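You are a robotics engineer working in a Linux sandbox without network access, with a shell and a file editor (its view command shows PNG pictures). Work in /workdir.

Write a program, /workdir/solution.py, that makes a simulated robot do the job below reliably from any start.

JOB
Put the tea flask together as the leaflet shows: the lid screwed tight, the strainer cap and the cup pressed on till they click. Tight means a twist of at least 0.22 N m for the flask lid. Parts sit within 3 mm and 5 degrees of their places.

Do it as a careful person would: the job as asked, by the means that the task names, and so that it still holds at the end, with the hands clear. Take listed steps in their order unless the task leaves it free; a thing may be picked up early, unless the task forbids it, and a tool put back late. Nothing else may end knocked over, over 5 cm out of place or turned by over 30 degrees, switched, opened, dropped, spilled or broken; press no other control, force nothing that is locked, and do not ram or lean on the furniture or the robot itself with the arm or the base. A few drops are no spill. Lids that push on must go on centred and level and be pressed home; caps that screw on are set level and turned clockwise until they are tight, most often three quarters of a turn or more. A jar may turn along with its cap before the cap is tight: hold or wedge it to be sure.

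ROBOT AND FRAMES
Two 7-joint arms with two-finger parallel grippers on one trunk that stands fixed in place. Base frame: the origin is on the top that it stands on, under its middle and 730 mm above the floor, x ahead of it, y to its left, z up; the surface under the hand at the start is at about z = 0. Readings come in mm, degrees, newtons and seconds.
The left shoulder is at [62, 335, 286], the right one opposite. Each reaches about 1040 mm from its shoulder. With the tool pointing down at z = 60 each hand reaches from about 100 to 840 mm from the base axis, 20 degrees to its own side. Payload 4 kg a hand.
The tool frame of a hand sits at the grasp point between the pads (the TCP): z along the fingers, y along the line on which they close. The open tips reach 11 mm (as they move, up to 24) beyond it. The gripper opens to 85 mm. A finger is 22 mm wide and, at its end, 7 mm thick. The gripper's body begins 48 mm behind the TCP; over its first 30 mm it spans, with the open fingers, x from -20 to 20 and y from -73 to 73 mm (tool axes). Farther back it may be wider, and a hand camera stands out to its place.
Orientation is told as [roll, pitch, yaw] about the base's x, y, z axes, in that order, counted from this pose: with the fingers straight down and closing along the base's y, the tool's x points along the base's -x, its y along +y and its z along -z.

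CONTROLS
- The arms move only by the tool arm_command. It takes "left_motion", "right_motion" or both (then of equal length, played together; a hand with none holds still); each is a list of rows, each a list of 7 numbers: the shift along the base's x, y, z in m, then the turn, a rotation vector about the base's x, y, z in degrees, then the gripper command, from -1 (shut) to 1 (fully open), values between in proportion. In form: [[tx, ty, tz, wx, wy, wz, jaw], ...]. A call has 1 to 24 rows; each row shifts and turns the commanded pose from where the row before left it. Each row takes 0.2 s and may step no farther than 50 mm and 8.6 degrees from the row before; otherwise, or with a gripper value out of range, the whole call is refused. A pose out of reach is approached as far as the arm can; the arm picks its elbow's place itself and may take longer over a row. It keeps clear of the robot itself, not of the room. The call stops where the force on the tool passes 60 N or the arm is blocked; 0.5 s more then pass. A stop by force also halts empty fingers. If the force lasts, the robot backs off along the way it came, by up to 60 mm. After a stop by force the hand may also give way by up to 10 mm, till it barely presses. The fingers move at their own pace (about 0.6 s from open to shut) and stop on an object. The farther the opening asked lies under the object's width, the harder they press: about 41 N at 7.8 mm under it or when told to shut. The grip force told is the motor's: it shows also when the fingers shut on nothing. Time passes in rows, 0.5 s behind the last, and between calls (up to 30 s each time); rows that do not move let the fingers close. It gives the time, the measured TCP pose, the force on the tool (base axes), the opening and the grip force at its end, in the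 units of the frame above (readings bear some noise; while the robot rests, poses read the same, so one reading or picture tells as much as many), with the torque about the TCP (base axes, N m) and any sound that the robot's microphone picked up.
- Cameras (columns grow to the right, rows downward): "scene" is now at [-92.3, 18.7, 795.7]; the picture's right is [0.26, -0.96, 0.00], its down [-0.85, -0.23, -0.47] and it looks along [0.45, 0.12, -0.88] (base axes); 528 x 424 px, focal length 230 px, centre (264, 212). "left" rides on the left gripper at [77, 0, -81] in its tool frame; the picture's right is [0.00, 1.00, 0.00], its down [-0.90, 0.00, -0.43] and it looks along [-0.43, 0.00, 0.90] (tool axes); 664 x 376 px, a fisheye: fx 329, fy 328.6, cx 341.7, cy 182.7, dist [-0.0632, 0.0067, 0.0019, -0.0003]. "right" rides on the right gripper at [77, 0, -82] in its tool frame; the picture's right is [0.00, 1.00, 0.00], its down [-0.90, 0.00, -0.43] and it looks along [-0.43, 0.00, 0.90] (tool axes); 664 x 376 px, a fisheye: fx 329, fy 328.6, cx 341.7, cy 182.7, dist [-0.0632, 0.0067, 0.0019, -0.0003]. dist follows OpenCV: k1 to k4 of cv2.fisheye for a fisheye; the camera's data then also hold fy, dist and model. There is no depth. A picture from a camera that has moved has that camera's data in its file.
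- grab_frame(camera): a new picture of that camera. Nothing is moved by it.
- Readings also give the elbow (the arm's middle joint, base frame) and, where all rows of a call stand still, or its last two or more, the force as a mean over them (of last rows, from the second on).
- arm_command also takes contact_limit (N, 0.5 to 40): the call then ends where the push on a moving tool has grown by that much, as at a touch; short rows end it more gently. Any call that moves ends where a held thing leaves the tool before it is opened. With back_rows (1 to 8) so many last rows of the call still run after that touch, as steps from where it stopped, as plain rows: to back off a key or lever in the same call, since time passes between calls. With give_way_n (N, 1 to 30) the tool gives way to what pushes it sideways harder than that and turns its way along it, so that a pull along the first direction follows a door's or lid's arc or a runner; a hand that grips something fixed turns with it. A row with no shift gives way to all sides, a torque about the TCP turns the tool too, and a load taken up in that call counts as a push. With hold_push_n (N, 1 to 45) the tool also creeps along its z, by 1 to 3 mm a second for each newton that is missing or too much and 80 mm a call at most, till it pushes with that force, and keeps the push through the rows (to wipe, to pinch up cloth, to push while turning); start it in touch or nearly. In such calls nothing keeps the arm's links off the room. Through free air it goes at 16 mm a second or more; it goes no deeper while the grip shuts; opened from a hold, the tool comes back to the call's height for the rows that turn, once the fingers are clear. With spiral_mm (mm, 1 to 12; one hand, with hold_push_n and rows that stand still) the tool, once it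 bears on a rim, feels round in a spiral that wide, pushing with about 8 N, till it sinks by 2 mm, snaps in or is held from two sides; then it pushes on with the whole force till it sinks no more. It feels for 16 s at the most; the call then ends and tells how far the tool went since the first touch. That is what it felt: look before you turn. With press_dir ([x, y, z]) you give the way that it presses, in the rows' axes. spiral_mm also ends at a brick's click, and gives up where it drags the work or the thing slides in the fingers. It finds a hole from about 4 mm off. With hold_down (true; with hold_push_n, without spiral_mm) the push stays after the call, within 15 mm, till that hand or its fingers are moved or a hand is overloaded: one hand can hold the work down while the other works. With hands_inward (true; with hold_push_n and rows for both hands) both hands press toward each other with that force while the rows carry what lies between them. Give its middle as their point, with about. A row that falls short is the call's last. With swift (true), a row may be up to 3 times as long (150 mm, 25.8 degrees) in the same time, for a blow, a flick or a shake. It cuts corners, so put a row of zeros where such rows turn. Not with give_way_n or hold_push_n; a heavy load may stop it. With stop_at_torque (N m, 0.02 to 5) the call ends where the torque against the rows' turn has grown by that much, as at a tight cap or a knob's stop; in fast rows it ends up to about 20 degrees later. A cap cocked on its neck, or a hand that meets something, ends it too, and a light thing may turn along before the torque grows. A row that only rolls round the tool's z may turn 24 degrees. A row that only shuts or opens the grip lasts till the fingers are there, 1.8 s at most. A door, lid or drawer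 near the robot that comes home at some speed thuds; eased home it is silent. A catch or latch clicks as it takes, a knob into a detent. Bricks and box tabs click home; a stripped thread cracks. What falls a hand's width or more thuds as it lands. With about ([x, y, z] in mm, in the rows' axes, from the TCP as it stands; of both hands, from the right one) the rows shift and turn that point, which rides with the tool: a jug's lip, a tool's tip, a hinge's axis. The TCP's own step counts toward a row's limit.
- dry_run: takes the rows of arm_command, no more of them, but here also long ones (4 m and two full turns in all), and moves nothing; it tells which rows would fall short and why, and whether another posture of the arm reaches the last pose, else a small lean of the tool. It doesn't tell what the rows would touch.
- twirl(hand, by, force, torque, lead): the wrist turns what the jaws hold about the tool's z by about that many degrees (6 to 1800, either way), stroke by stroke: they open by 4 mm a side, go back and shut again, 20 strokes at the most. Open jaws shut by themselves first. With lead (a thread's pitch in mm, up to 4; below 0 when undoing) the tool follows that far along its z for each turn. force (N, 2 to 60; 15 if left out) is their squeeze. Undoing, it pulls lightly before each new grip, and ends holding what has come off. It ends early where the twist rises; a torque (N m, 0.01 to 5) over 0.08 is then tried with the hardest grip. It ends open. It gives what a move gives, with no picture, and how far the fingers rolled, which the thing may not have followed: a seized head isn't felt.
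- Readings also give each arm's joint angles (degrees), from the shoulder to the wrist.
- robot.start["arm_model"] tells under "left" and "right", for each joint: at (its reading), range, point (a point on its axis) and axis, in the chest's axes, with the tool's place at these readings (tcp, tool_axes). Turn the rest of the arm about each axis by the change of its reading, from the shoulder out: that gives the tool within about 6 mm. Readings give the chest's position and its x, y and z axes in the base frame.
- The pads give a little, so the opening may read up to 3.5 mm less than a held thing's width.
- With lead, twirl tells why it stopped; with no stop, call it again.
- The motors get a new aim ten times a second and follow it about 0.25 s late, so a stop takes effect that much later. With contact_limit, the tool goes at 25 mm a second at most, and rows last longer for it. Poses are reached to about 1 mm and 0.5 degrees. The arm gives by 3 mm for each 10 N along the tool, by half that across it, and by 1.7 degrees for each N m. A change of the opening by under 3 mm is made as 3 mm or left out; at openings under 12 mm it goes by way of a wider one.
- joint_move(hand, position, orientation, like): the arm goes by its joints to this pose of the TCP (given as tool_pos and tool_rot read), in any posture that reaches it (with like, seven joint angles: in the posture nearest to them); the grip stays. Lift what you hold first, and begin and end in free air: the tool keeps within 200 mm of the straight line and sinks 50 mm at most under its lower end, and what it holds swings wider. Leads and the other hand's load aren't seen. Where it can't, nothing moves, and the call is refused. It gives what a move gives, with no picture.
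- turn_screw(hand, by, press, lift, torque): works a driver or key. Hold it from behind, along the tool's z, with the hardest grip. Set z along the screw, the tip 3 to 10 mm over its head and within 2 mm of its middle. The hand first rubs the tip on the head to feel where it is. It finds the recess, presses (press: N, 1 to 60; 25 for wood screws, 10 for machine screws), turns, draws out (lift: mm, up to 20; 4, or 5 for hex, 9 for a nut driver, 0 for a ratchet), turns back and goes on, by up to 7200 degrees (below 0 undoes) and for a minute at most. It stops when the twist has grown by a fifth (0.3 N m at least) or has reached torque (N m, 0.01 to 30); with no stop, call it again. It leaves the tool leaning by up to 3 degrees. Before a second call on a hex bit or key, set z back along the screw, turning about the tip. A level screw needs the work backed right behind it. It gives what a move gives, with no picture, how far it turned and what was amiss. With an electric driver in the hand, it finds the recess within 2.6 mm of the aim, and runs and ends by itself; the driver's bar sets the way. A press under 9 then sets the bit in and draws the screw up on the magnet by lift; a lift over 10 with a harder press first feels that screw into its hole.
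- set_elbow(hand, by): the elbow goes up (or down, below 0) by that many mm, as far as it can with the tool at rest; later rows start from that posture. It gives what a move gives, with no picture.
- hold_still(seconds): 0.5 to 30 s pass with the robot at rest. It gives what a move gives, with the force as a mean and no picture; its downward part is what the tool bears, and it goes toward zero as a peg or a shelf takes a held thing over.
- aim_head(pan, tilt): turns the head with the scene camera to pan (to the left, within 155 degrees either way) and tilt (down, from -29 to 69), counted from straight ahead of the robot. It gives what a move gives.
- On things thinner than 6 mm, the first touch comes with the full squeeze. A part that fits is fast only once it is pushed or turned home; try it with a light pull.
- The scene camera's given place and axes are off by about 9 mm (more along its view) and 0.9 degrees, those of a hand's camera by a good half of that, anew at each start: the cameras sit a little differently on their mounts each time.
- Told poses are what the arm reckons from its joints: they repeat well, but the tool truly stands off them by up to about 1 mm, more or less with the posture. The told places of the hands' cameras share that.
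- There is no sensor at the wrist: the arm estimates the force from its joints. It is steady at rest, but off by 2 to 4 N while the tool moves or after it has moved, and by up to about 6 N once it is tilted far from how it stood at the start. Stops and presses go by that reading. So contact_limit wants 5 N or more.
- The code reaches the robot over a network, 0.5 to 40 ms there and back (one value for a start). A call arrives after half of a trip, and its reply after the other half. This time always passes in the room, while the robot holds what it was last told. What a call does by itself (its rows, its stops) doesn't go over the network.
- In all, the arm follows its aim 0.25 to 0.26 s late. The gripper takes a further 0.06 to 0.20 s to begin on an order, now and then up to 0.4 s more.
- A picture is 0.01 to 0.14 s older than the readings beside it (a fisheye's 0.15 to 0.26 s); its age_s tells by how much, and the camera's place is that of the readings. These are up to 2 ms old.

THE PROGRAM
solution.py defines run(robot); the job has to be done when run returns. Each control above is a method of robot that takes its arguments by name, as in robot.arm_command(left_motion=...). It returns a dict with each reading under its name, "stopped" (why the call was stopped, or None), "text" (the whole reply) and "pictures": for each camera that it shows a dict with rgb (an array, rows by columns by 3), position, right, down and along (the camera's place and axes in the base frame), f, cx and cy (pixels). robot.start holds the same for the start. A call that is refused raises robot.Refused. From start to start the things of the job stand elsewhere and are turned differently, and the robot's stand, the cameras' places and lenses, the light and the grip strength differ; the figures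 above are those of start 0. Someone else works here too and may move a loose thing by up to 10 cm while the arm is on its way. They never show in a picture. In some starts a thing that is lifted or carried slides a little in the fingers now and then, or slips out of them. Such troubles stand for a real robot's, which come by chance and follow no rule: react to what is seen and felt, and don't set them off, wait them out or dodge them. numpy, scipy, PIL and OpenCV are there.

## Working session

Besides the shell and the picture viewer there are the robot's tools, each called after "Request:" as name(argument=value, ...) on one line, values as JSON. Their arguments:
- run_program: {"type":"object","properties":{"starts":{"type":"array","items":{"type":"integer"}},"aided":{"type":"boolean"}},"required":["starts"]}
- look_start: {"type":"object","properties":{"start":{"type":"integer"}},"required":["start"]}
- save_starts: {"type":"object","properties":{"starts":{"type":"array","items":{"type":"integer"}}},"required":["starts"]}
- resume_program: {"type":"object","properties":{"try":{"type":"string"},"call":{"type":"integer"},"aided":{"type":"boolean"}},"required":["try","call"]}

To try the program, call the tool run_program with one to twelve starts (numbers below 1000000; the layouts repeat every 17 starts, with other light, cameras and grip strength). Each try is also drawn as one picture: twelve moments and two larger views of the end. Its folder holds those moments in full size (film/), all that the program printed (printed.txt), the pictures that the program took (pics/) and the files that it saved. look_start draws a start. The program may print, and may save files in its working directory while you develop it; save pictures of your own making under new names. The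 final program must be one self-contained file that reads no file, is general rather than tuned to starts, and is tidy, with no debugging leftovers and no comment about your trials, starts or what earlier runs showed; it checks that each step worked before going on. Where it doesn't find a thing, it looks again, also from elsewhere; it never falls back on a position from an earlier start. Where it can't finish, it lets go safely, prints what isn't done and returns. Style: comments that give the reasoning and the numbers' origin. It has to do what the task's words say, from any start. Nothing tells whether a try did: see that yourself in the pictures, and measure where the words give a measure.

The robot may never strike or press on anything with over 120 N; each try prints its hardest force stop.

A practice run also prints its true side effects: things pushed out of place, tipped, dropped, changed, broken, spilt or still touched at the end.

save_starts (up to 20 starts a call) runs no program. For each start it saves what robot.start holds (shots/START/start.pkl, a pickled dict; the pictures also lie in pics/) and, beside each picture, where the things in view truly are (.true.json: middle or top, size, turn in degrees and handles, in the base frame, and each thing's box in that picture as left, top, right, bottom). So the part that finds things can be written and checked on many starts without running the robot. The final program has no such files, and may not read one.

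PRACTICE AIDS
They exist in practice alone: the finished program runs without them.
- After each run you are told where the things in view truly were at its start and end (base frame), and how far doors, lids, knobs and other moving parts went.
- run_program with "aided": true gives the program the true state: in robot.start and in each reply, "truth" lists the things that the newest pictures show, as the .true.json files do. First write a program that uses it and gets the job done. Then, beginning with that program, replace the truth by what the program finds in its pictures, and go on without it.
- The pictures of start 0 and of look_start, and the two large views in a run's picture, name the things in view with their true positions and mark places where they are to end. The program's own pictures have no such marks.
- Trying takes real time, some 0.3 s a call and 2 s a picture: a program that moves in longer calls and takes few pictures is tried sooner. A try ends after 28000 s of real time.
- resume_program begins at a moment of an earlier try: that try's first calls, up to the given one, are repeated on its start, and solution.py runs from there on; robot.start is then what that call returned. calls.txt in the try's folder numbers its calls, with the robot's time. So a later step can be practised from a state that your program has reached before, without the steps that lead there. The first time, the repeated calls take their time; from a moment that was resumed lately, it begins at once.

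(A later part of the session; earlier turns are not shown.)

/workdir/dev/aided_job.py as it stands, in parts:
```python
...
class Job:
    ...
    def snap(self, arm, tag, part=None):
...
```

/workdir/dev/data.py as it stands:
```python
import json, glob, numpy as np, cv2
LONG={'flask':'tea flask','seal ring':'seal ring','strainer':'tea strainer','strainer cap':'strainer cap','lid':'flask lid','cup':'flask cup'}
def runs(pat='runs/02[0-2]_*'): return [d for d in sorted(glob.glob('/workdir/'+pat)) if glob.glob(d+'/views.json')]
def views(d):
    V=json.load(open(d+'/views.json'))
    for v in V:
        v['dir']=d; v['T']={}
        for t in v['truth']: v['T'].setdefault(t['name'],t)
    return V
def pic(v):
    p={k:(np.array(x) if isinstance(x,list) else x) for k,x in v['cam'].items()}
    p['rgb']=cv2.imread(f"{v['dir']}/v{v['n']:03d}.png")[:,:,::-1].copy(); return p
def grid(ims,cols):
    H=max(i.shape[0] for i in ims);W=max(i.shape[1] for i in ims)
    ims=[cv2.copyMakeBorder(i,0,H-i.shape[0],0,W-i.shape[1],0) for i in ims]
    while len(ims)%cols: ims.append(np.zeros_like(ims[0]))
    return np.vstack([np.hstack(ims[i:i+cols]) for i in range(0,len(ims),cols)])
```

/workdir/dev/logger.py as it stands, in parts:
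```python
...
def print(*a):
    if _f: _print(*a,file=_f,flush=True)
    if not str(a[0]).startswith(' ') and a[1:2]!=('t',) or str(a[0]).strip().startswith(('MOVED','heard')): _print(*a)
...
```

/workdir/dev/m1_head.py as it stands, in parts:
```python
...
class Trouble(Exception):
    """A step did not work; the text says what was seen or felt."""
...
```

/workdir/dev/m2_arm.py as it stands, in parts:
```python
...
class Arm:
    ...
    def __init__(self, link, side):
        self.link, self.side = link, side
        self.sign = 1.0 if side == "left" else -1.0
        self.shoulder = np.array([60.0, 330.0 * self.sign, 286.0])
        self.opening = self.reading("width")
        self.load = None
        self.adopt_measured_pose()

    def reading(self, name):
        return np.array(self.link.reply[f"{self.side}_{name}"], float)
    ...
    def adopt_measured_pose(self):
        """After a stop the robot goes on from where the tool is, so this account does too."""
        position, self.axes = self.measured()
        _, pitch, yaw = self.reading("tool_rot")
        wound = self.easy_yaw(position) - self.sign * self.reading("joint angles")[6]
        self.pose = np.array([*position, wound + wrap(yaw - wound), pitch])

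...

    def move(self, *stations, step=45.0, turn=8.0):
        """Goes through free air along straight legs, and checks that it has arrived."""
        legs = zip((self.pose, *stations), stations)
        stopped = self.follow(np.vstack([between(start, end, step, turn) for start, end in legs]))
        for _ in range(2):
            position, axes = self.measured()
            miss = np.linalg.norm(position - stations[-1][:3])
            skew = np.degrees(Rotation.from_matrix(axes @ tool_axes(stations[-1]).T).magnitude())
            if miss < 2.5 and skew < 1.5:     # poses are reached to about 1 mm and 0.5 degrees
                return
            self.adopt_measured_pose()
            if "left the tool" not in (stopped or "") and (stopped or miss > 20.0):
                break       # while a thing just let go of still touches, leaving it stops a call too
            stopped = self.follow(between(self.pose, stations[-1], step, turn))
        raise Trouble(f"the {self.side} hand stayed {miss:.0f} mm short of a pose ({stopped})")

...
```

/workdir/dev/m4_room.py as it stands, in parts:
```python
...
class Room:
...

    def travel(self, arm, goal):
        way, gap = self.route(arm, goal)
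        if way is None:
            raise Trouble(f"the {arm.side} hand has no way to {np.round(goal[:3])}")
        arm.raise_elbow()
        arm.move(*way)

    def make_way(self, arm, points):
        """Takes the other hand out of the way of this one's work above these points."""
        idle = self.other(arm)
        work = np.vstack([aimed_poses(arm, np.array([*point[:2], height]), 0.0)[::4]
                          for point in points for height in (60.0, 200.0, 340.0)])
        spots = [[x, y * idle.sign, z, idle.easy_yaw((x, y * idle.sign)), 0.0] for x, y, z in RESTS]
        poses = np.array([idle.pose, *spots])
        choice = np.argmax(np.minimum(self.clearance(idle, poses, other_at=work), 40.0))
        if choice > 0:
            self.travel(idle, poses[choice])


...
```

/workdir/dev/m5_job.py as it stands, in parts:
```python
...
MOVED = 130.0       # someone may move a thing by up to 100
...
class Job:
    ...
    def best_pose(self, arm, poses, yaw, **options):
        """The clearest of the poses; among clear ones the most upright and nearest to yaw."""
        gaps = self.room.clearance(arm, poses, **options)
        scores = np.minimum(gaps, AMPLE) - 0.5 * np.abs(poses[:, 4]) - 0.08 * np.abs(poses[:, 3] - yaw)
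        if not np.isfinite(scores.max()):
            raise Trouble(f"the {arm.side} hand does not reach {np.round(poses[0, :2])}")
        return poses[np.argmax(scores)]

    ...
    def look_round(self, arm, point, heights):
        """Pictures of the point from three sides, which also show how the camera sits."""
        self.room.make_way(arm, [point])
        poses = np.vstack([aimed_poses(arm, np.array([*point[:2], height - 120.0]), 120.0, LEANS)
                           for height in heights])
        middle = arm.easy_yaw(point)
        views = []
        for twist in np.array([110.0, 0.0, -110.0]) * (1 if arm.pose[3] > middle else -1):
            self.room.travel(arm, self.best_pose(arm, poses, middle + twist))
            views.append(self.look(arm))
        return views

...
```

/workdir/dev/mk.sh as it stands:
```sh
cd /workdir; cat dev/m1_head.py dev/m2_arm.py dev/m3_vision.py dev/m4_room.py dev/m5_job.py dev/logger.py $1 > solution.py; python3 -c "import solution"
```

View /workdir/runs/027_start1/film.png

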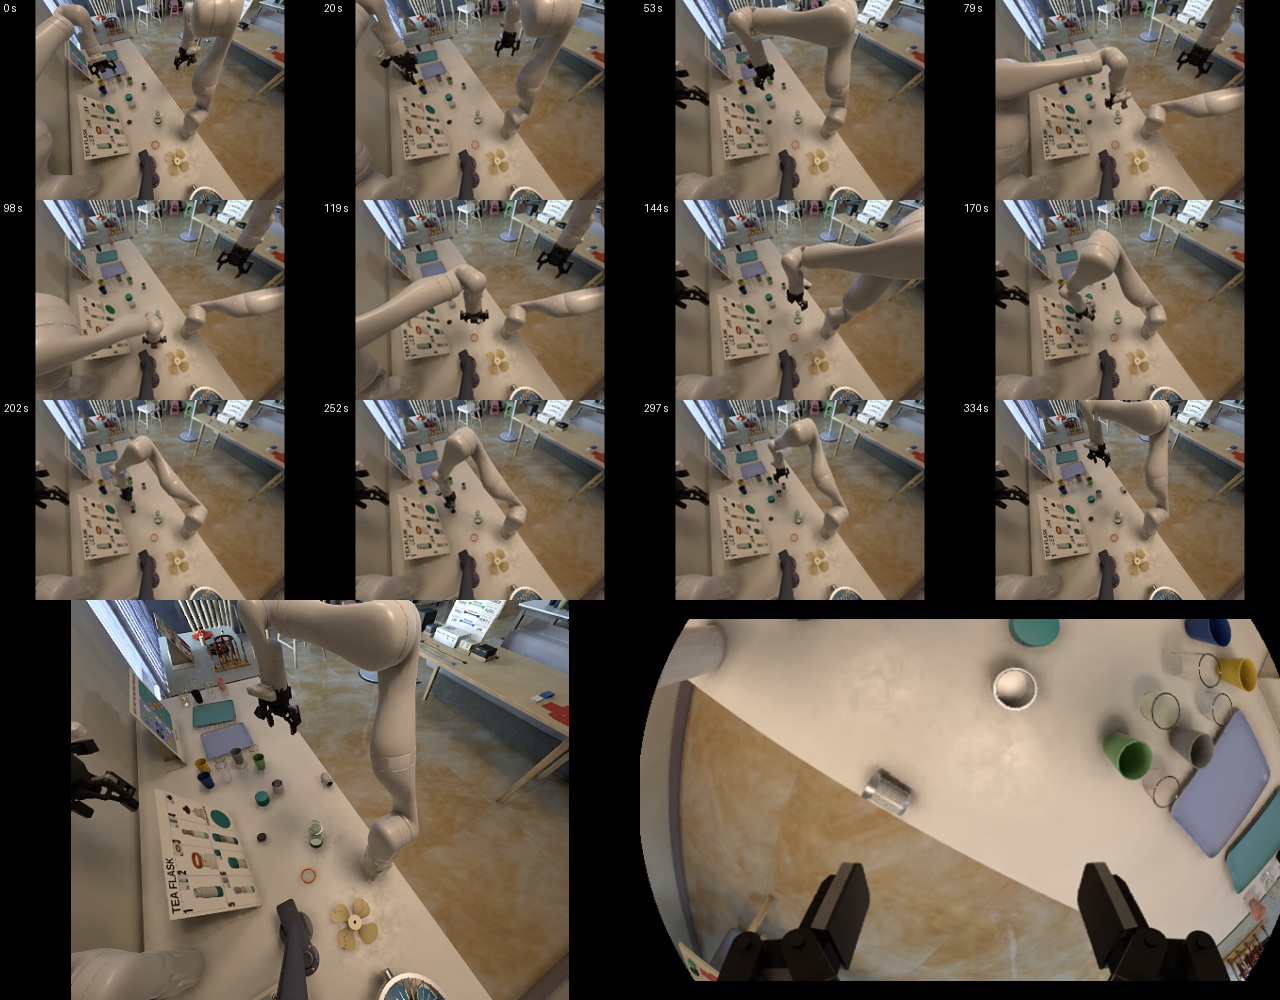

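```bash
cd /workdir && sed -n 12,50p runs/027_start1/log.txt | cut -c1-140; python3 - <<'E'
import sys; sys.path.insert(0,'dev')
from data import *
V=views('/workdir/runs/027_start1'); print([(v['n'],len(v['truth'])) for v in V])
V=views('/workdir/runs/027_start6')
for v in V[-3:]: print(v['tag'],np.round(v['pose']),v['q'])
E
```

```text
    find 10 locate/survey flask [-2.6 -0.9  0.1] 0.50/3 d4.1
    find 13 locate/inspect flask [0.2 0.5 0.1] 0.60/3 d2.7
    find 16 locate/inspect seal ring [-0.7  1.   0.1] 0.81/3 d2.6
    find 17 still_there/fetch seal ring [-0.9  1.   0. ] 0.73/1 d2.6
    load 18 step [0. 0. 0.] bias [ 0.1 -0.3 -0.9] err [-0.2  0.2 -0. ] 0
    load 19 step [ 0.  -0.   0.4] err [-0.4 -0.2  0.6] 0
    heard: thud 112.5 []
DROP seal ring speed 225.0 at [ 151.6 -130.8] -> [90.0, -91.0, 73.0] tilt 0 [54.0, 54.0, 10.0]
    find 25 locate/inspect flask [0.7 1.1 0.1] 0.56/3 d3.6
    find 28 locate/inspect strainer cap [0.5 1.5 0.1] 0.77/3 d3.5
    find 29 still_there/fetch strainer cap NONE 0.00/0 d3.5
the strainer cap is no longer where it was
    find 32 locate/inspect cup [0.4 0.8 0.1] 0.72/3 d3.4
    find 32 locate/inspect lid [-1.1  0.6  0.1] 0.67/3 d3.4
    find 33 still_there/fetch cup [0.1 0.9 0.1] 0.71/1 d3.4
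    load 34 step [0. 0. 0.] bias [ 0.2 -1.  -1.6] err [ 0.8 -0.4 -0. ] 0
    load 35 step [ 0.  -0.   0.1] err [  0.5  -0.4 -67.8] 0
    heard: thud 207.6 []
DROP cup speed 75.0 at [519.7 -71.4] -> [562.0, -55.0, 20.0] tilt 0 [59.0, 59.0, 40.0]
    find 41 locate/inspect lid [0.3 0.8 0.2] 0.70/3 d3.4
    find 41 locate/inspect strainer cap NONE 0.00/0 d3.4
    find 42 still_there/fetch lid [-0.   0.6  0.1] 0.52/1 d3.4
    load 43 step [0. 0. 0.] bias [-1.  -0.7 -0.4] err [0.8 0.2 0.5] 0
    load 44 step [0.  0.  0.1] err [  0.7  -0.1 -67.4] 0
    heard: thud 260.0 []
DROP lid speed 75.0 at [428.6 -78.3] -> [466.0, -56.0, 27.0] tilt 0 [51.0, 51.0, 53.0]
    find 50 locate/inspect strainer [-0.1  0.3  0.1] 0.74/3 (0.45/2 [ 734 -126]) d3.3
    find 51 still_there/fetch strainer [-0.1  0.3  0.1] 0.67/1 d3.3
    load 52 step [0. 0. 0.] bias [-1.5 -1.5 -0.1] err [0.1 0.2 0.6] 0
    load 53 step [ 0.  -0.   0.2] err [  0.1  -0.1 -67.1] 0
    heard: thud 313.7 []
DROP strainer speed 225.0 at [ 536.7 -215.5] -> [611.0, -223.0, 33.0] tilt 0 [42.0, 42.0, 65.0]
[(0, 15), (1, 15), (2, 8), (3, 8), (4, 8), (5, 8), (6, 8), (7, 8), (8, 7), (9, 7), (10, 7), (11, 8), (12, 8), (13, 8), (14, 12), (15, 12), (16, 12), (17, 13), (18, 13), (19, 13), (20, 0), (21, 0), (22, 0), (23, 0), (24, 0), (25, 0), (26, 0), (27, 0), (28, 0), (29, 0), (30, 0), (31, 0), (32, 0), (33, 0), (34, 0), (35, 0), (36, 0), (37, 0), (38, 0), (39, 0), (40, 0), (41, 0), (42, 0), (43, 0), (44, 0), (45, 0), (46, 0), (47, 0), (48, 0), (49, 0), (50, 0), (51, 0), (52, 0), (53, 0), (54, 0), (55, 0), (56, 0)]
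['fetch'] [ 203. -209.   90.  105.    0.] [73.5, 45.6, -2.9, 79.8, 2.7, 54.6, -2.2]
['look_round'] [ 203. -208.  340.  215.    0.] [84.1, 35.3, 20.8, 52.1, -12.1, 94.0, -102.5]
['look_round'] [ 203. -208.  340.  105.    0.] [73.4, 35.5, -3.4, 50.8, 1.9, 93.8, -0.8]
```

```bash
cd /workdir/dev && python3 - <<'E'
s=open('m2_arm.py').read()
s=s.replace('''    def move(self, *stations, step=45.0, turn=8.0):
        """Goes through free air along straight legs, and checks that it has arrived."""
''','''    def move(self, *stations, step=45.0, turn=8.0, roughly=False):
        """Goes through free air along straight legs, and checks that it has arrived.

        The robot stops short of poses too near to itself; for a picture, roughly there will do.
        """
''')
s=s.replace('''        raise Trouble(f"the {self.side} hand stayed''','''        self.adopt_measured_pose()
        if stopped or not roughly:
            raise Trouble(f"the {self.side} hand stayed''')
open('m2_arm.py','w').write(s)
s=open('m4_room.py').read()
s=s.replace("def travel(self, arm, goal):","def travel(self, arm, goal, roughly=False):").replace("        arm.move(*way)\n","        arm.move(*way, step=45.0 if arm.load is None else 25.0, roughly=roughly)\n").replace("self.travel(idle, poses[choice])","self.travel(idle, poses[choice], roughly=True)")
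open('m4_room.py','w').write(s)
s=open('m5_job.py').read()
s=s.replace("self.room.travel(arm, self.best_pose(arm, poses, middle + twist))","self.room.travel(arm, self.best_pose(arm, poses, middle + twist), roughly=True)")
open('m5_job.py','w').write(s)
E
sh mk.sh; cat > sum.sh <<'E'
cd /workdir; for d in runs/$1_*; do echo "== ${d#runs/}: $(grep -E 'down|STOP|stroke [4-9]|NONE|seen |push|Trying|Not done|heard|MOVED' $d/log.txt | grep -v 'find.*seen_on.*[0-9]\]' | sed -E 's/ +down \[[^]]*\] True /v/; s/ +stroke ([0-9]) \[.* ([0-9.]+) *\] /s\1:\2:/; s/ +push ([0-9]+).0 \[[^]]*\]/p\1/; s/ +seen .*(\[| )(-?[0-9.]+) *\]/=\2/; s/ \[\]//; s/ \[.heard: snap.*/!/; s/ +find ([0-9]+) /#\1 /' | cut -c1-110 | tr -s ' ' | tr '\n' ' ' | cut -c1-1200)"; done
E
```

```text
(no output)
```

Request:
run_program(starts=[36,42,35,37,39,44,47,46])

```text
start 36: the program ran to its end; ended at 532 s after 361 calls; force stops 0; side effects: none; picture: runs/028_start36/film.png
truly, at the start (base frame, mm): tea flask middle [596.0, -174.0, 74.0], turned 133.0 degrees; seal ring middle [144.0, -157.0, 5.0], turned 39.0 degrees; tea strainer middle [582.0, -51.0, 33.0], turned -159.0 degrees; strainer cap middle [251.0, -101.0, 11.0], turned -40.0 degrees; flask lid middle [365.0, -78.0, 27.0], turned 3.0 degrees; flask cup middle [387.0, -198.0, 20.0], turned 112.0 degrees; flask leaflet middle [420.0, 157.0, 133.0], turned -11.0 degrees; tall guest glass middle [733.0, 42.0, 50.0], turned -171.0 degrees; guest cup middle [733.0, 130.0, 36.0], turned 4.0 degrees
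truly, at the end (base frame, mm): tea flask middle [595.0, -171.0, 74.0], turned 178.0 degrees; seal ring middle [595.0, -171.0, 125.0], turned 41.0 degrees; tea strainer middle [596.0, -171.0, 126.0], turned -128.0 degrees; strainer cap middle [596.0, -171.0, 164.0], turned -29.0 degrees; flask lid middle [595.0, -171.0, 156.0], turned 20.0 degrees; flask cup middle [595.0, -171.0, 167.0], turned 108.0 degrees; guest cup middle [733.0, -126.0, 36.0], turned -159.0 degrees; dimpled guest glass middle [738.0, -40.0, 28.0], turned 127.0 degrees; tall guest glass middle [733.0, 42.0, 50.0], turned -171.0 degrees; dimpled guest glass middle [829.0, -125.0, 28.0], turned -171.0 degrees; guest cup middle [825.0, -39.0, 36.0], turned 40.0 degrees; flask leaflet middle [420.0, 157.0, 133.0], turned -11.0 degrees; dimpled guest glass middle [830.0, 45.0, 28.0], turned 140.0 degrees; guest cup middle [733.0, 130.0, 36.0], turned 4.0 degrees; guest cup middle [829.0, 128.0, 36.0], turned 141.0 degrees
The flask is put together.

start 42: the program ran to its end; ended at 551 s after 378 calls; force stops 0; side effects: none; picture: runs/028_start42/film.png
truly, at the start (base frame, mm): tea flask middle [282.0, -121.0, 74.0], turned 176.0 degrees; seal ring middle [159.0, -100.0, 5.0], turned -119.0 degrees; tea strainer middle [353.0, 9.0, 33.0], turned 97.0 degrees; strainer cap middle [283.0, 9.0, 11.0], turned -172.0 degrees; flask lid middle [564.0, -36.0, 27.0], turned 52.0 degrees; flask cup middle [358.0, -82.0, 20.0], turned 84.0 degrees; flask leaflet middle [391.0, 223.0, 133.0], turned 8.0 degrees; guest cup middle [733.0, -126.0, 36.0], turned -159.0 degrees
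truly, at the end (base frame, mm): tea flask middle [282.0, -122.0, 74.0], turned -151.0 degrees; seal ring middle [283.0, -122.0, 125.0], turned -64.0 degrees; tea strainer middle [283.0, -122.0, 126.0], turned 110.0 degrees; strainer cap middle [283.0, -122.0, 164.0], turned -142.0 degrees; flask lid middle [282.0, -122.0, 156.0], turned 90.0 degrees; flask cup middle [282.0, -122.0, 167.0], turned 87.0 degrees; flask leaflet middle [391.0, 223.0, 133.0], turned 8.0 degrees; cracked propeller middle [-65.0, -170.0, 16.0], turned 20.0 degrees
The flask is put together.

start 35: the program ran to its end; ended at 428 s after 285 calls; force stops 0; side effects: none; picture: runs/028_start35/film.png
truly, at the start (base frame, mm): tea flask middle [241.0, -188.0, 74.0], turned -99.0 degrees; seal ring middle [91.0, -91.0, 5.0], turned -174.0 degrees; tea strainer middle [611.0, -223.0, 33.0], turned 89.0 degrees; strainer cap middle [336.0, 16.0, 11.0], turned 153.0 degrees; flask lid middle [466.0, -56.0, 27.0], turned 173.0 degrees; flask cup middle [562.0, -55.0, 20.0], turned 123.0 degrees; flask leaflet middle [329.0, 175.0, 133.0], turned 1.0 degrees; tall guest glass middle [733.0, 42.0, 50.0], turned -171.0 degrees; guest cup middle [733.0, -126.0, 36.0], turned -159.0 degrees; dimpled guest glass middle [738.0, -40.0, 28.0], turned 127.0 degrees
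truly, at the end (base frame, mm): tea flask middle [242.0, -188.0, 74.0], turned -99.0 degrees; seal ring middle [241.0, -187.0, 125.0], turned 166.0 degrees; tea strainer middle [242.0, -188.0, 126.0], turned 114.0 degrees; strainer cap middle [242.0, -188.0, 164.0], turned -125.0 degrees; flask lid middle [431.0, -38.0, 26.0], turned -116.0 degrees; flask cup middle [562.0, -55.0, 20.0], turned 123.0 degrees; cracked propeller middle [-65.0, -170.0, 16.0], turned 20.0 degrees; flask leaflet middle [329.0, 175.0, 133.0], turned 1.0 degrees
Trying again: the hand missed the seal ring.
Trying again: the lid slipped out of the fingers.
Trying again: the left hand has no way to [714.  20. 195.].
Trying again: the left hand has no way to [714.  20. 195.].
Trying again: the left hand has no way to [714.  20. 195.].
Trying again: the left hand has no way to [714.  20. 195.].
Not done: the left hand has no way to [714.  20. 195.]. Still to be fitted: lid, cup.

start 37: the program ran to its end; ended at 212 s after 143 calls; force stops 0; side effects: none; picture: runs/028_start37/film.png
truly, at the start (base frame, mm): tea flask middle [365.0, -121.0, 74.0], turned 173.0 degrees; seal ring middle [400.0, -45.0, 5.0], turned -170.0 degrees; tea strainer middle [281.0, -97.0, 33.0], turned 129.0 degrees; strainer cap middle [190.0, -240.0, 11.0], turned -68.0 degrees; flask lid middle [455.0, -177.0, 27.0], turned 154.0 degrees; flask cup middle [546.0, -13.0, 20.0], turned -14.0 degrees; flask leaflet middle [462.0, 182.0, 133.0], turned 0.0 degrees; tall guest glass middle [733.0, 42.0, 50.0], turned -171.0 degrees
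truly, at the end (base frame, mm): tea flask middle [365.0, -121.0, 74.0], turned 173.0 degrees; seal ring middle [400.0, -45.0, 5.0], turned -170.0 degrees; tea strainer middle [281.0, -97.0, 33.0], turned 129.0 degrees; strainer cap middle [190.0, -240.0, 11.0], turned -68.0 degrees; flask lid middle [455.0, -177.0, 27.0], turned 154.0 degrees; flask cup middle [546.0, -13.0, 20.0], turned -14.0 degrees; flask leaflet middle [462.0, 182.0, 133.0], turned 0.0 degrees; tall guest glass middle [733.0, 42.0, 50.0], turned -171.0 degrees; guest cup middle [733.0, -126.0, 36.0], turned -159.0 degrees; dimpled guest glass middle [738.0, -40.0, 28.0], turned 127.0 degrees; guest cup middle [733.0, 130.0, 36.0], turned 4.0 degrees
Trying again: the right hand stayed 174 mm short of a pose (None).
Trying again: the right hand stayed 176 mm short of a pose (None).
Trying again: the right hand stayed 173 mm short of a pose (None).
Trying again: the right hand stayed 175 mm short of a pose (None).
Trying again: the right hand stayed 173 mm short of a pose (None).
Not done: the right hand stayed 174 mm short of a pose (None). Still to be fitted: seal ring, strainer, strainer cap, lid, cup.

start 39: the program ran to its end; ended at 548 s after 382 calls; force stops 0; side effects: none; picture: runs/028_start39/film.png
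truly, at the start (base frame, mm): tea flask middle [306.0, -59.0, 74.0], turned -139.0 degrees; seal ring middle [245.0, -158.0, 5.0], turned -135.0 degrees; tea strainer middle [390.0, 42.0, 33.0], turned -63.0 degrees; strainer cap middle [372.0, -162.0, 11.0], turned -115.0 degrees; flask lid middle [496.0, -47.0, 27.0], turned 65.0 degrees; flask cup middle [567.0, -193.0, 20.0], turned 113.0 degrees; flask leaflet middle [456.0, 218.0, 133.0], turned -2.0 degrees; guest cup middle [733.0, 130.0, 36.0], turned 4.0 degrees; tall guest glass middle [733.0, 42.0, 50.0], turned -171.0 degrees; dimpled guest glass middle [738.0, -40.0, 28.0], turned 127.0 degrees
truly, at the end (base frame, mm): tea flask middle [306.0, -56.0, 74.0], turned -92.0 degrees; seal ring middle [306.0, -56.0, 125.0], turned -56.0 degrees; tea strainer middle [306.0, -57.0, 126.0], turned -12.0 degrees; strainer cap middle [306.0, -57.0, 164.0], turned -48.0 degrees; flask lid middle [306.0, -56.0, 156.0], turned 121.0 degrees; flask cup middle [306.0, -56.0, 167.0], turned 148.0 degrees; flask leaflet middle [456.0, 218.0, 133.0], turned -2.0 degrees
The flask is put together.

start 44: the program ran to its end; ended at 536 s after 364 calls; force stops 0; side effects: none; picture: runs/028_start44/film.png
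truly, at the start (base frame, mm): tea flask middle [273.0, 377.0, 74.0], turned 9.0 degrees; seal ring middle [193.0, 596.0, 5.0], turned 143.0 degrees; tea strainer middle [227.0, 457.0, 33.0], turned 103.0 degrees; strainer cap middle [188.0, 774.0, 11.0], turned -45.0 degrees; flask lid middle [203.0, 695.0, 27.0], turned 16.0 degrees; flask cup middle [128.0, 495.0, 20.0], turned -166.0 degrees; guest cup middle [428.0, 70.0, 36.0], turned 51.0 degrees; tall guest glass middle [343.0, 167.0, 50.0], turned 99.0 degrees; dimpled guest glass middle [345.0, 70.0, 28.0], turned 50.0 degrees; guest cup middle [261.0, 75.0, 36.0], turned -50.0 degrees; guest cup middle [430.0, 167.0, 36.0], turned -86.0 degrees; dimpled guest glass middle [260.0, 162.0, 28.0], turned 37.0 degrees; dimpled guest glass middle [176.0, 71.0, 28.0], turned 99.0 degrees; guest cup middle [174.0, 167.0, 36.0], turned 111.0 degrees; small tray middle [280.0, -115.0, 9.0], turned -90.0 degrees; guest set leaflet middle [557.0, -235.0, 160.0], turned -90.0 degrees
truly, at the end (base frame, mm): tea flask middle [274.0, 376.0, 74.0], turned 43.0 degrees; seal ring middle [273.0, 376.0, 125.0], turned 124.0 degrees; tea strainer middle [274.0, 377.0, 126.0], turned 60.0 degrees; flask lid middle [274.0, 376.0, 156.0], turned -12.0 degrees; flask cup middle [274.0, 376.0, 167.0], turned 137.0 degrees; tall guest glass middle [343.0, 167.0, 50.0], turned 99.0 degrees; dimpled guest glass middle [260.0, 162.0, 28.0], turned 37.0 degrees; guest cup middle [174.0, 167.0, 36.0], turned 111.0 degrees; guest cup middle [430.0, 167.0, 36.0], turned -86.0 degrees; flask leaflet middle [502.0, 580.0, 133.0], turned -96.0 degrees; guest cup middle [428.0, 70.0, 36.0], turned 51.0 degrees; dimpled guest glass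 middle [345.0, 70.0, 28.0], turned 50.0 degrees; guest cup middle [261.0, 75.0, 36.0], turned -50.0 degrees; dimpled guest glass middle [176.0, 71.0, 28.0], turned 99.0 degrees; small tray middle [280.0, -115.0, 9.0], turned -90.0 degrees; guest set leaflet middle [557.0, -235.0, 160.0], turned -90.0 degrees
The flask is put together.

start 47: the program ran to its end; ended at 604 s after 410 calls; force stops 0; side effects: none; picture: runs/028_start47/film.png
truly, at the start (base frame, mm): tea flask middle [198.0, 6.0, 74.0], turned -10.0 degrees; seal ring middle [248.0, 122.0, 5.0], turned -59.0 degrees; tea strainer middle [189.0, 215.0, 33.0], turned -104.0 degrees; strainer cap middle [218.0, 305.0, 11.0], turned 129.0 degrees; flask lid middle [293.0, 215.0, 27.0], turned -79.0 degrees; flask cup middle [87.0, 143.0, 20.0], turned 61.0 degrees; flask leaflet middle [492.0, 216.0, 133.0], turned -74.0 degrees; tall guest glass middle [342.0, -233.0, 50.0], turned 99.0 degrees; guest cup middle [430.0, -233.0, 36.0], turned -86.0 degrees; dimpled guest glass middle [260.0, -238.0, 28.0], turned 37.0 degrees; guest cup middle [174.0, -233.0, 36.0], turned 111.0 degrees; cracked propeller middle [130.0, 565.0, 16.0], turned -70.0 degrees; ventilator leaflet middle [429.0, 800.0, 133.0], turned -90.0 degrees; guest cup middle [428.0, -330.0, 36.0], turned 51.0 degrees; dimpled guest glass middle [345.0, -330.0, 28.0], turned 50.0 degrees; guest cup middle [261.0, -325.0, 36.0], turned -50.0 degrees
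truly, at the end (base frame, mm): tea flask middle [198.0, 8.0, 74.0], turned 28.0 degrees; seal ring middle [198.0, 9.0, 125.0], turned -21.0 degrees; flask lid middle [198.0, 8.0, 156.0], turned -88.0 degrees; flask cup middle [198.0, 8.0, 167.0], turned 43.0 degrees; guest cup middle [174.0, -233.0, 36.0], turned 111.0 degrees; dimpled guest glass middle [260.0, -238.0, 28.0], turned 37.0 degrees; tall guest glass middle [342.0, -233.0, 50.0], turned 99.0 degrees; flask leaflet middle [492.0, 216.0, 133.0], turned -74.0 degrees; guest cup middle [430.0, -233.0, 36.0], turned -86.0 degrees; guest cup middle [261.0, -325.0, 36.0], turned -50.0 degrees; dimpled guest glass middle [175.0, -329.0, 28.0], turned 99.0 degrees; dimpled guest glass middle [345.0, -330.0, 28.0], turned 50.0 degrees
Trying again: the right hand stayed 220 mm short of a pose (None).
The flask is put together.

start 46: the program ran to its end; ended at 558 s after 383 calls; force stops 0; side effects: none; picture: runs/028_start46/film.png
truly, at the start (base frame, mm): tea flask middle [618.0, -264.0, 74.0], turned 167.0 degrees; seal ring middle [356.0, -267.0, 5.0], turned -51.0 degrees; tea strainer middle [183.0, -261.0, 33.0], turned -131.0 degrees; strainer cap middle [479.0, -50.0, 11.0], turned -15.0 degrees; flask lid middle [520.0, -206.0, 27.0], turned 15.0 degrees; flask cup middle [369.0, -107.0, 20.0], turned -157.0 degrees; flask leaflet middle [413.0, 177.0, 133.0], turned -2.0 degrees; tall guest glass middle [733.0, 42.0, 50.0], turned -171.0 degrees; guest cup middle [733.0, -126.0, 36.0], turned -159.0 degrees; dimpled guest glass middle [738.0, -40.0, 28.0], turned 127.0 degrees
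truly, at the end (base frame, mm): tea flask middle [620.0, -263.0, 74.0], turned -147.0 degrees; seal ring middle [619.0, -264.0, 125.0], turned -17.0 degrees; tea strainer middle [621.0, -264.0, 126.0], turned -52.0 degrees; strainer cap middle [621.0, -264.0, 164.0], turned 2.0 degrees; flask lid middle [620.0, -263.0, 156.0], turned 47.0 degrees; flask cup middle [620.0, -263.0, 167.0], turned 174.0 degrees; guest cup middle [733.0, -126.0, 36.0], turned -159.0 degrees; dimpled guest glass middle [829.0, -125.0, 28.0], turned -171.0 degrees; dimpled guest glass middle [738.0, -40.0, 28.0], turned 127.0 degrees; flask leaflet middle [413.0, 177.0, 133.0], turned -2.0 degrees; guest cup middle [825.0, -39.0, 36.0], turned 40.0 degrees; tall guest glass middle [733.0, 42.0, 50.0], turned -171.0 degrees; dimpled guest glass middle [830.0, 45.0, 28.0], turned 140.0 degrees
The flask is put together.
```

```bash
cd /workdir; sh dev/sum.sh 028
```

```text
== 028_start35: Trying again: the hand missed the seal ring. v120.8 =0.9 v102.8 =0.5 v156.7 p18 p26! =1.  STOP arm_command stopped in row 3 (right hand): the held thing left the tool; the commanded pose is now th Trying again: the lid slipped out of the fingers. #68 locate/seek lid NONE (0.60/2 [ 831 -131]) d3.2 Trying again: the left hand has no way to [714. 20. 195.]. Trying again: the left hand has no way to [714. 20. 195.]. Trying again: the left hand has no way to [714. 20. 195.]. Trying again: the left hand has no way to [714. 20. 195.]. Not done: the left hand has no way to [714. 20. 195.]. Still to be fitted: lid, cup. 
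== 028_start36: v120.9 =0.9 v100.4 =0.7 v154.6 p18! =1.4 v138.5 s4:152.4:0.47 s5:150.6:0.54 =1.4 v148.4 p18 p26 p33! =1. 
== 028_start37: Trying again: the right hand stayed 174 mm short of a pose (None). Trying again: the right hand stayed 176 mm short of a pose (None). Trying again: the right hand stayed 173 mm short of a pose (None). Trying again: the right hand stayed 175 mm short of a pose (None). Trying again: the right hand stayed 173 mm short of a pose (None). Not done: the right hand stayed 174 mm short of a pose (None). Still to be fitted: seal ring, strainer, strain 
== 028_start39: v119.1 =0.7 v103.4 =1.3 v155.7 p18! =1.4 v137.7 s4:151.8:0.39 s5:150.1:0.52 =0.6 v179.8 v179.9 v180.2 v147.7 p18 p26! =0.4 
== 028_start42: v120.2 =1.1 v102.7 =0.3 v154.9 p18! =0.9 v138.0 s4:151.5:0.4 s5:150.4:0.39 =-0. v148.9 p18! =1. 
== 028_start44: v120.9 =0.8 v101.7 =0. v157.9 p18 p26! =0.8 v137.7 s4:151.4:0.48 s5:150.7:0.46 =0.9 v149.2 p18! =0.6 
== 028_start46: v120.4 =0.1 v100.8 =2.1 v155.4 p18 p26! =1.3 v138.1 s4:151.:0.41 s5:151.5:0.41 =0.3 v149.1 p18 p26! =0.6 
== 028_start47: v120.2 =0.5 v102.6 =0.1 Trying again: the right hand stayed 220 mm short of a pose (None). v155.2 p18! =0.6 v137.9 s4:151.3:0.44 s5:151.7:0.47 =-0.2 v148.8 p18 p26! =0.1 
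```

```bash
cd /workdir; python3 - <<'E'
import sys; sys.path.insert(0,'dev')
from data import *
for s,rng in ((37,range(7,22)),(47,range(36,50))):
    V=views(f'/workdir/runs/028_start{s}'); print(s)
    for v in V[rng.start:rng.stop]: print(v['n'],v['tag'][:3],v['part'],v['side'],np.round(v['pose']),np.round(v['q']),np.round(v['elbows']).tolist(),v['clock'])
E
tail -22 runs/028_start35/log.txt | cut -c1-150
```

```text
37
7 ['look_round', 'survey'] None right [ 340. -240.  400.  308.    0.] [145.   6. 137.  93.  -4.  91. 120.] [[161.0, 164.0, 659.0], [29.0, -288.0, 704.0]] 38.3
8 ['look_round', 'survey'] None right [ 383. -107.  340.  325.    0.] [163. -20. 111.  89.  19.  84.  92.] [[50.0, 357.0, 706.0], [197.0, -358.0, 683.0]] 63.1
9 ['look_round', 'survey'] None right [ 383. -107.  340.  215.    0.] [164. -19. 115.  89.  17.  83. -15.] [[50.0, 357.0, 706.0], [188.0, -351.0, 687.0]] 68.5
10 ['look_round', 'survey'] None right [ 383. -107.  340.  105.    0.] [ 165.  -18.  117.   89.   16.   82. -125.] [[50.0, 357.0, 706.0], [183.0, -347.0, 688.0]] 72.9
11 ['look_round', 'inspect', 'fetch'] flask right [ 366. -121.  248.  104.    0.] [ 162.  -21.  115.  106.   21.   67. -131.] [[50.0, 357.0, 706.0], [203.0, -360.0, 681.0]] 76.7
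12 ['look_round', 'inspect', 'fetch'] flask right [ 366. -121.  248.  214.    0.] [156. -39.  89. 106.  40.  78. -43.] [[50.0, 357.0, 706.0], [303.0, -424.0, 616.0]] 82.1
13 ['look_round', 'inspect', 'fetch'] flask right [ 366. -121.  248.  324.    0.] [156. -38.  90. 106.  39.  77.  68.] [[50.0, 357.0, 706.0], [295.0, -420.0, 623.0]] 88.6
14 ['look_round', 'inspect', 'fetch'] seal ring right [401. -43. 200. 330.   0.] [176. -44. 106.  97.  44.  74.  71.] [[50.0, 357.0, 706.0], [346.0, -338.0, 595.0]] 93.5
15 ['look_round', 'inspect', 'fetch'] seal ring right [401. -43. 200. 220.   0.] [175. -44. 107.  97.  43.  73. -38.] [[50.0, 357.0, 706.0], [345.0, -340.0, 595.0]] 98.7
16 ['look_round', 'inspect', 'fetch'] seal ring right [401. -43. 200. 110.   0.] [ 175.  -43.  107.   98.   43.   73. -148.] [[50.0, 357.0, 706.0], [344.0, -340.0, 597.0]] 103.9
17 ['look_round', 'inspect', 'fetch'] seal ring right [401. -43. 200. 110.   0.] [ 175.  -43.  107.   98.   43.   73. -148.] [[50.0, 357.0, 706.0], [342.0, -340.0, 598.0]] 114.2
18 ['look_round', 'inspect', 'fetch'] seal ring right [401. -43. 200. 220.   0.] [174. -60.  84.  97.  60.  91. -53.] [[50.0, 357.0, 706.0], [422.0, -358.0, 498.0]] 119.5
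19 ['look_round', 'inspect', 'fetch'] seal ring right [401. -43. 200. 330.   0.] [174. -60.  84.  97.  60.  91.  57.] [[50.0, 357.0, 706.0], [422.0, -356.0, 498.0]] 125.4
20 ['look_round', 'inspect', 'fetch'] seal ring right [401. -43. 200. 330.   0.] [173. -54.  93.  98.  54.  83.  62.] [[50.0, 357.0, 706.0], [394.0, -357.0, 540.0]] 134.1
21 ['look_round', 'inspect', 'fetch'] seal ring right [401. -43. 200. 220.   0.] [175. -42. 108.  98.  42.  72. -37.] [[50.0, 357.0, 706.0], [340.0, -339.0, 600.0]] 139.7
47
36 ['set_on', 'fit', 'fit'] strainer right [198.   8. 229. 248.  -0.] [ 78.  13.  13. 107.  -3.  60.   4.] [[-76.0, 348.0, 684.0], [85.0, -236.0, 695.0]] 196.9
37 ['set_on', 'fit', 'fit'] strainer right [198.   8. 169. 248.  -0.] [ 79.  18.  14. 114.  -5.  50.   6.] [[-76.0, 348.0, 684.0], [91.0, -201.0, 685.0]] 207.1
38 ['look_round', 'seen_on_flask', 'fit'] strainer right [198.   8. 238. 358.   0.] [ 64.  12.  -4. 106.   1.  62. 109.] [[-76.0, 348.0, 684.0], [104.0, -251.0, 697.0]] 215.2
39 ['look_round', 'seen_on_flask', 'fit'] strainer right [198.   8. 238. 248.   0.] [ 77.  12.  12. 107.  -3.  61.   4.] [[-76.0, 348.0, 684.0], [85.0, -244.0, 697.0]] 219.5
40 ['look_round', 'seen_on_flask', 'fit'] strainer right [198.   8. 238. 138.   0.] [  91.   13.   29.  107.   -7.   62. -102.] [[-76.0, 348.0, 684.0], [64.0, -235.0, 696.0]] 224.0
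41 ['look_round', 'inspect', 'fetch'] strainer cap right [218. 307. 200. 146.   0.] [  83.   55.   23.   40.  -18.   87. -102.] [[-76.0, 348.0, 684.0], [107.0, 12.0, 526.0]] 228.4
42 ['look_round', 'inspect', 'fetch'] strainer cap right [218. 307. 200. 256.   0.] [77. 54.  4. 40. -3. 86.  1.] [[-76.0, 348.0, 684.0], [141.0, 2.0, 531.0]] 232.8
43 ['look_round', 'inspect', 'fetch'] strainer cap right [218. 307. 280. 366.   0.] [ 74.  56.  -9.  22.   8. 102. 108.] [[-76.0, 348.0, 684.0], [160.0, 4.0, 522.0]] 237.8
44 ['look_round', 'inspect', 'fetch'] strainer cap right [218. 306. 280. 366.   0.] [ 75.  56.  -8.  21.   7. 103. 108.] [[-76.0, 348.0, 684.0], [157.0, 7.0, 519.0]] 242.8
45 ['look_round', 'inspect', 'fetch'] strainer cap right [219. 306. 309. 366.  -0.] [ 76.  63.  -7.   2.   7. 116. 110.] [[-76.0, 348.0, 684.0], [156.0, 31.0, 480.0]] 244.7
46 ['look_round', 'inspect', 'fetch'] strainer cap right [218. 306. 200. 146.   0.] [  83.   55.   22.   40.  -18.   87. -102.] [[-76.0, 348.0, 684.0], [109.0, 11.0, 527.0]] 253.2
47 ['still_there', 'fetch', 'fit'] strainer cap right [218. 306.  89. 256.   0.] [78. 59.  5. 51. -5. 70.  2.] [[-76.0, 347.0, 684.0], [141.0, 20.0, 504.0]] 259.8
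48 ['fetch', 'fit', 'fit'] strainer cap right [218. 306.  34. 256.   0.] [78. 62.  5. 54. -5. 64.  2.] [[-76.0, 347.0, 684.0], [145.0, 33.0, 481.0]] 267.1
49 ['fetch', 'fit', 'fit'] strainer cap right [218. 306. 102. 256.   0.] [78. 58.  4. 51. -4. 72.  2.] [[-76.0, 347.0, 684.0], [142.0, 17.0, 509.0]] 269.6
    find 59 locate/seen_on_flask flask [-0.3  0.1  0. ] 0.69/3 d3.2
lid t 337.9
    find 62 locate/inspect lid [0.8 2.  0. ] 0.81/3 d3.3
    find 62 locate/inspect cup [ 0.9  1.4 -0.1] 0.76/3 d3.2
    find 63 still_there/fetch lid [-0.4 -0.6  0. ] 0.66/1 d3.2
    load 64 step [0. 0. 0.] bias [-0.9  0.1 -0.2]
    load 65 step [0.  0.  0.2]
    STOP arm_command stopped in row 3 (right hand): the held thing left the tool; the commanded pose is now the measured one 374.9 ['over_flask', 'set
Trying again: the lid slipped out of the fingers.
    find 68 locate/seek lid NONE (0.60/2 [ 831 -131]) d3.2
    find 71 locate/seek lid [274.8  96.2   0. ] 0.08/1 (0.53/2 [742 -42]) d3.1
lid t 403.5
    find 74 locate/inspect flask [ 0.  -0.1  0. ] 0.69/3 d2.8
Trying again: the left hand has no way to [714.  20. 195.].
lid t 422.8
Trying again: the left hand has no way to [714.  20. 195.].
lid t 424.4
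Trying again: the left hand has no way to [714.  20. 195.].
lid t 426.0
Trying again: the left hand has no way to [714.  20. 195.].
lid t 427.6
Not done: the left hand has no way to [714.  20. 195.]. Still to be fitted: lid, cup.
```

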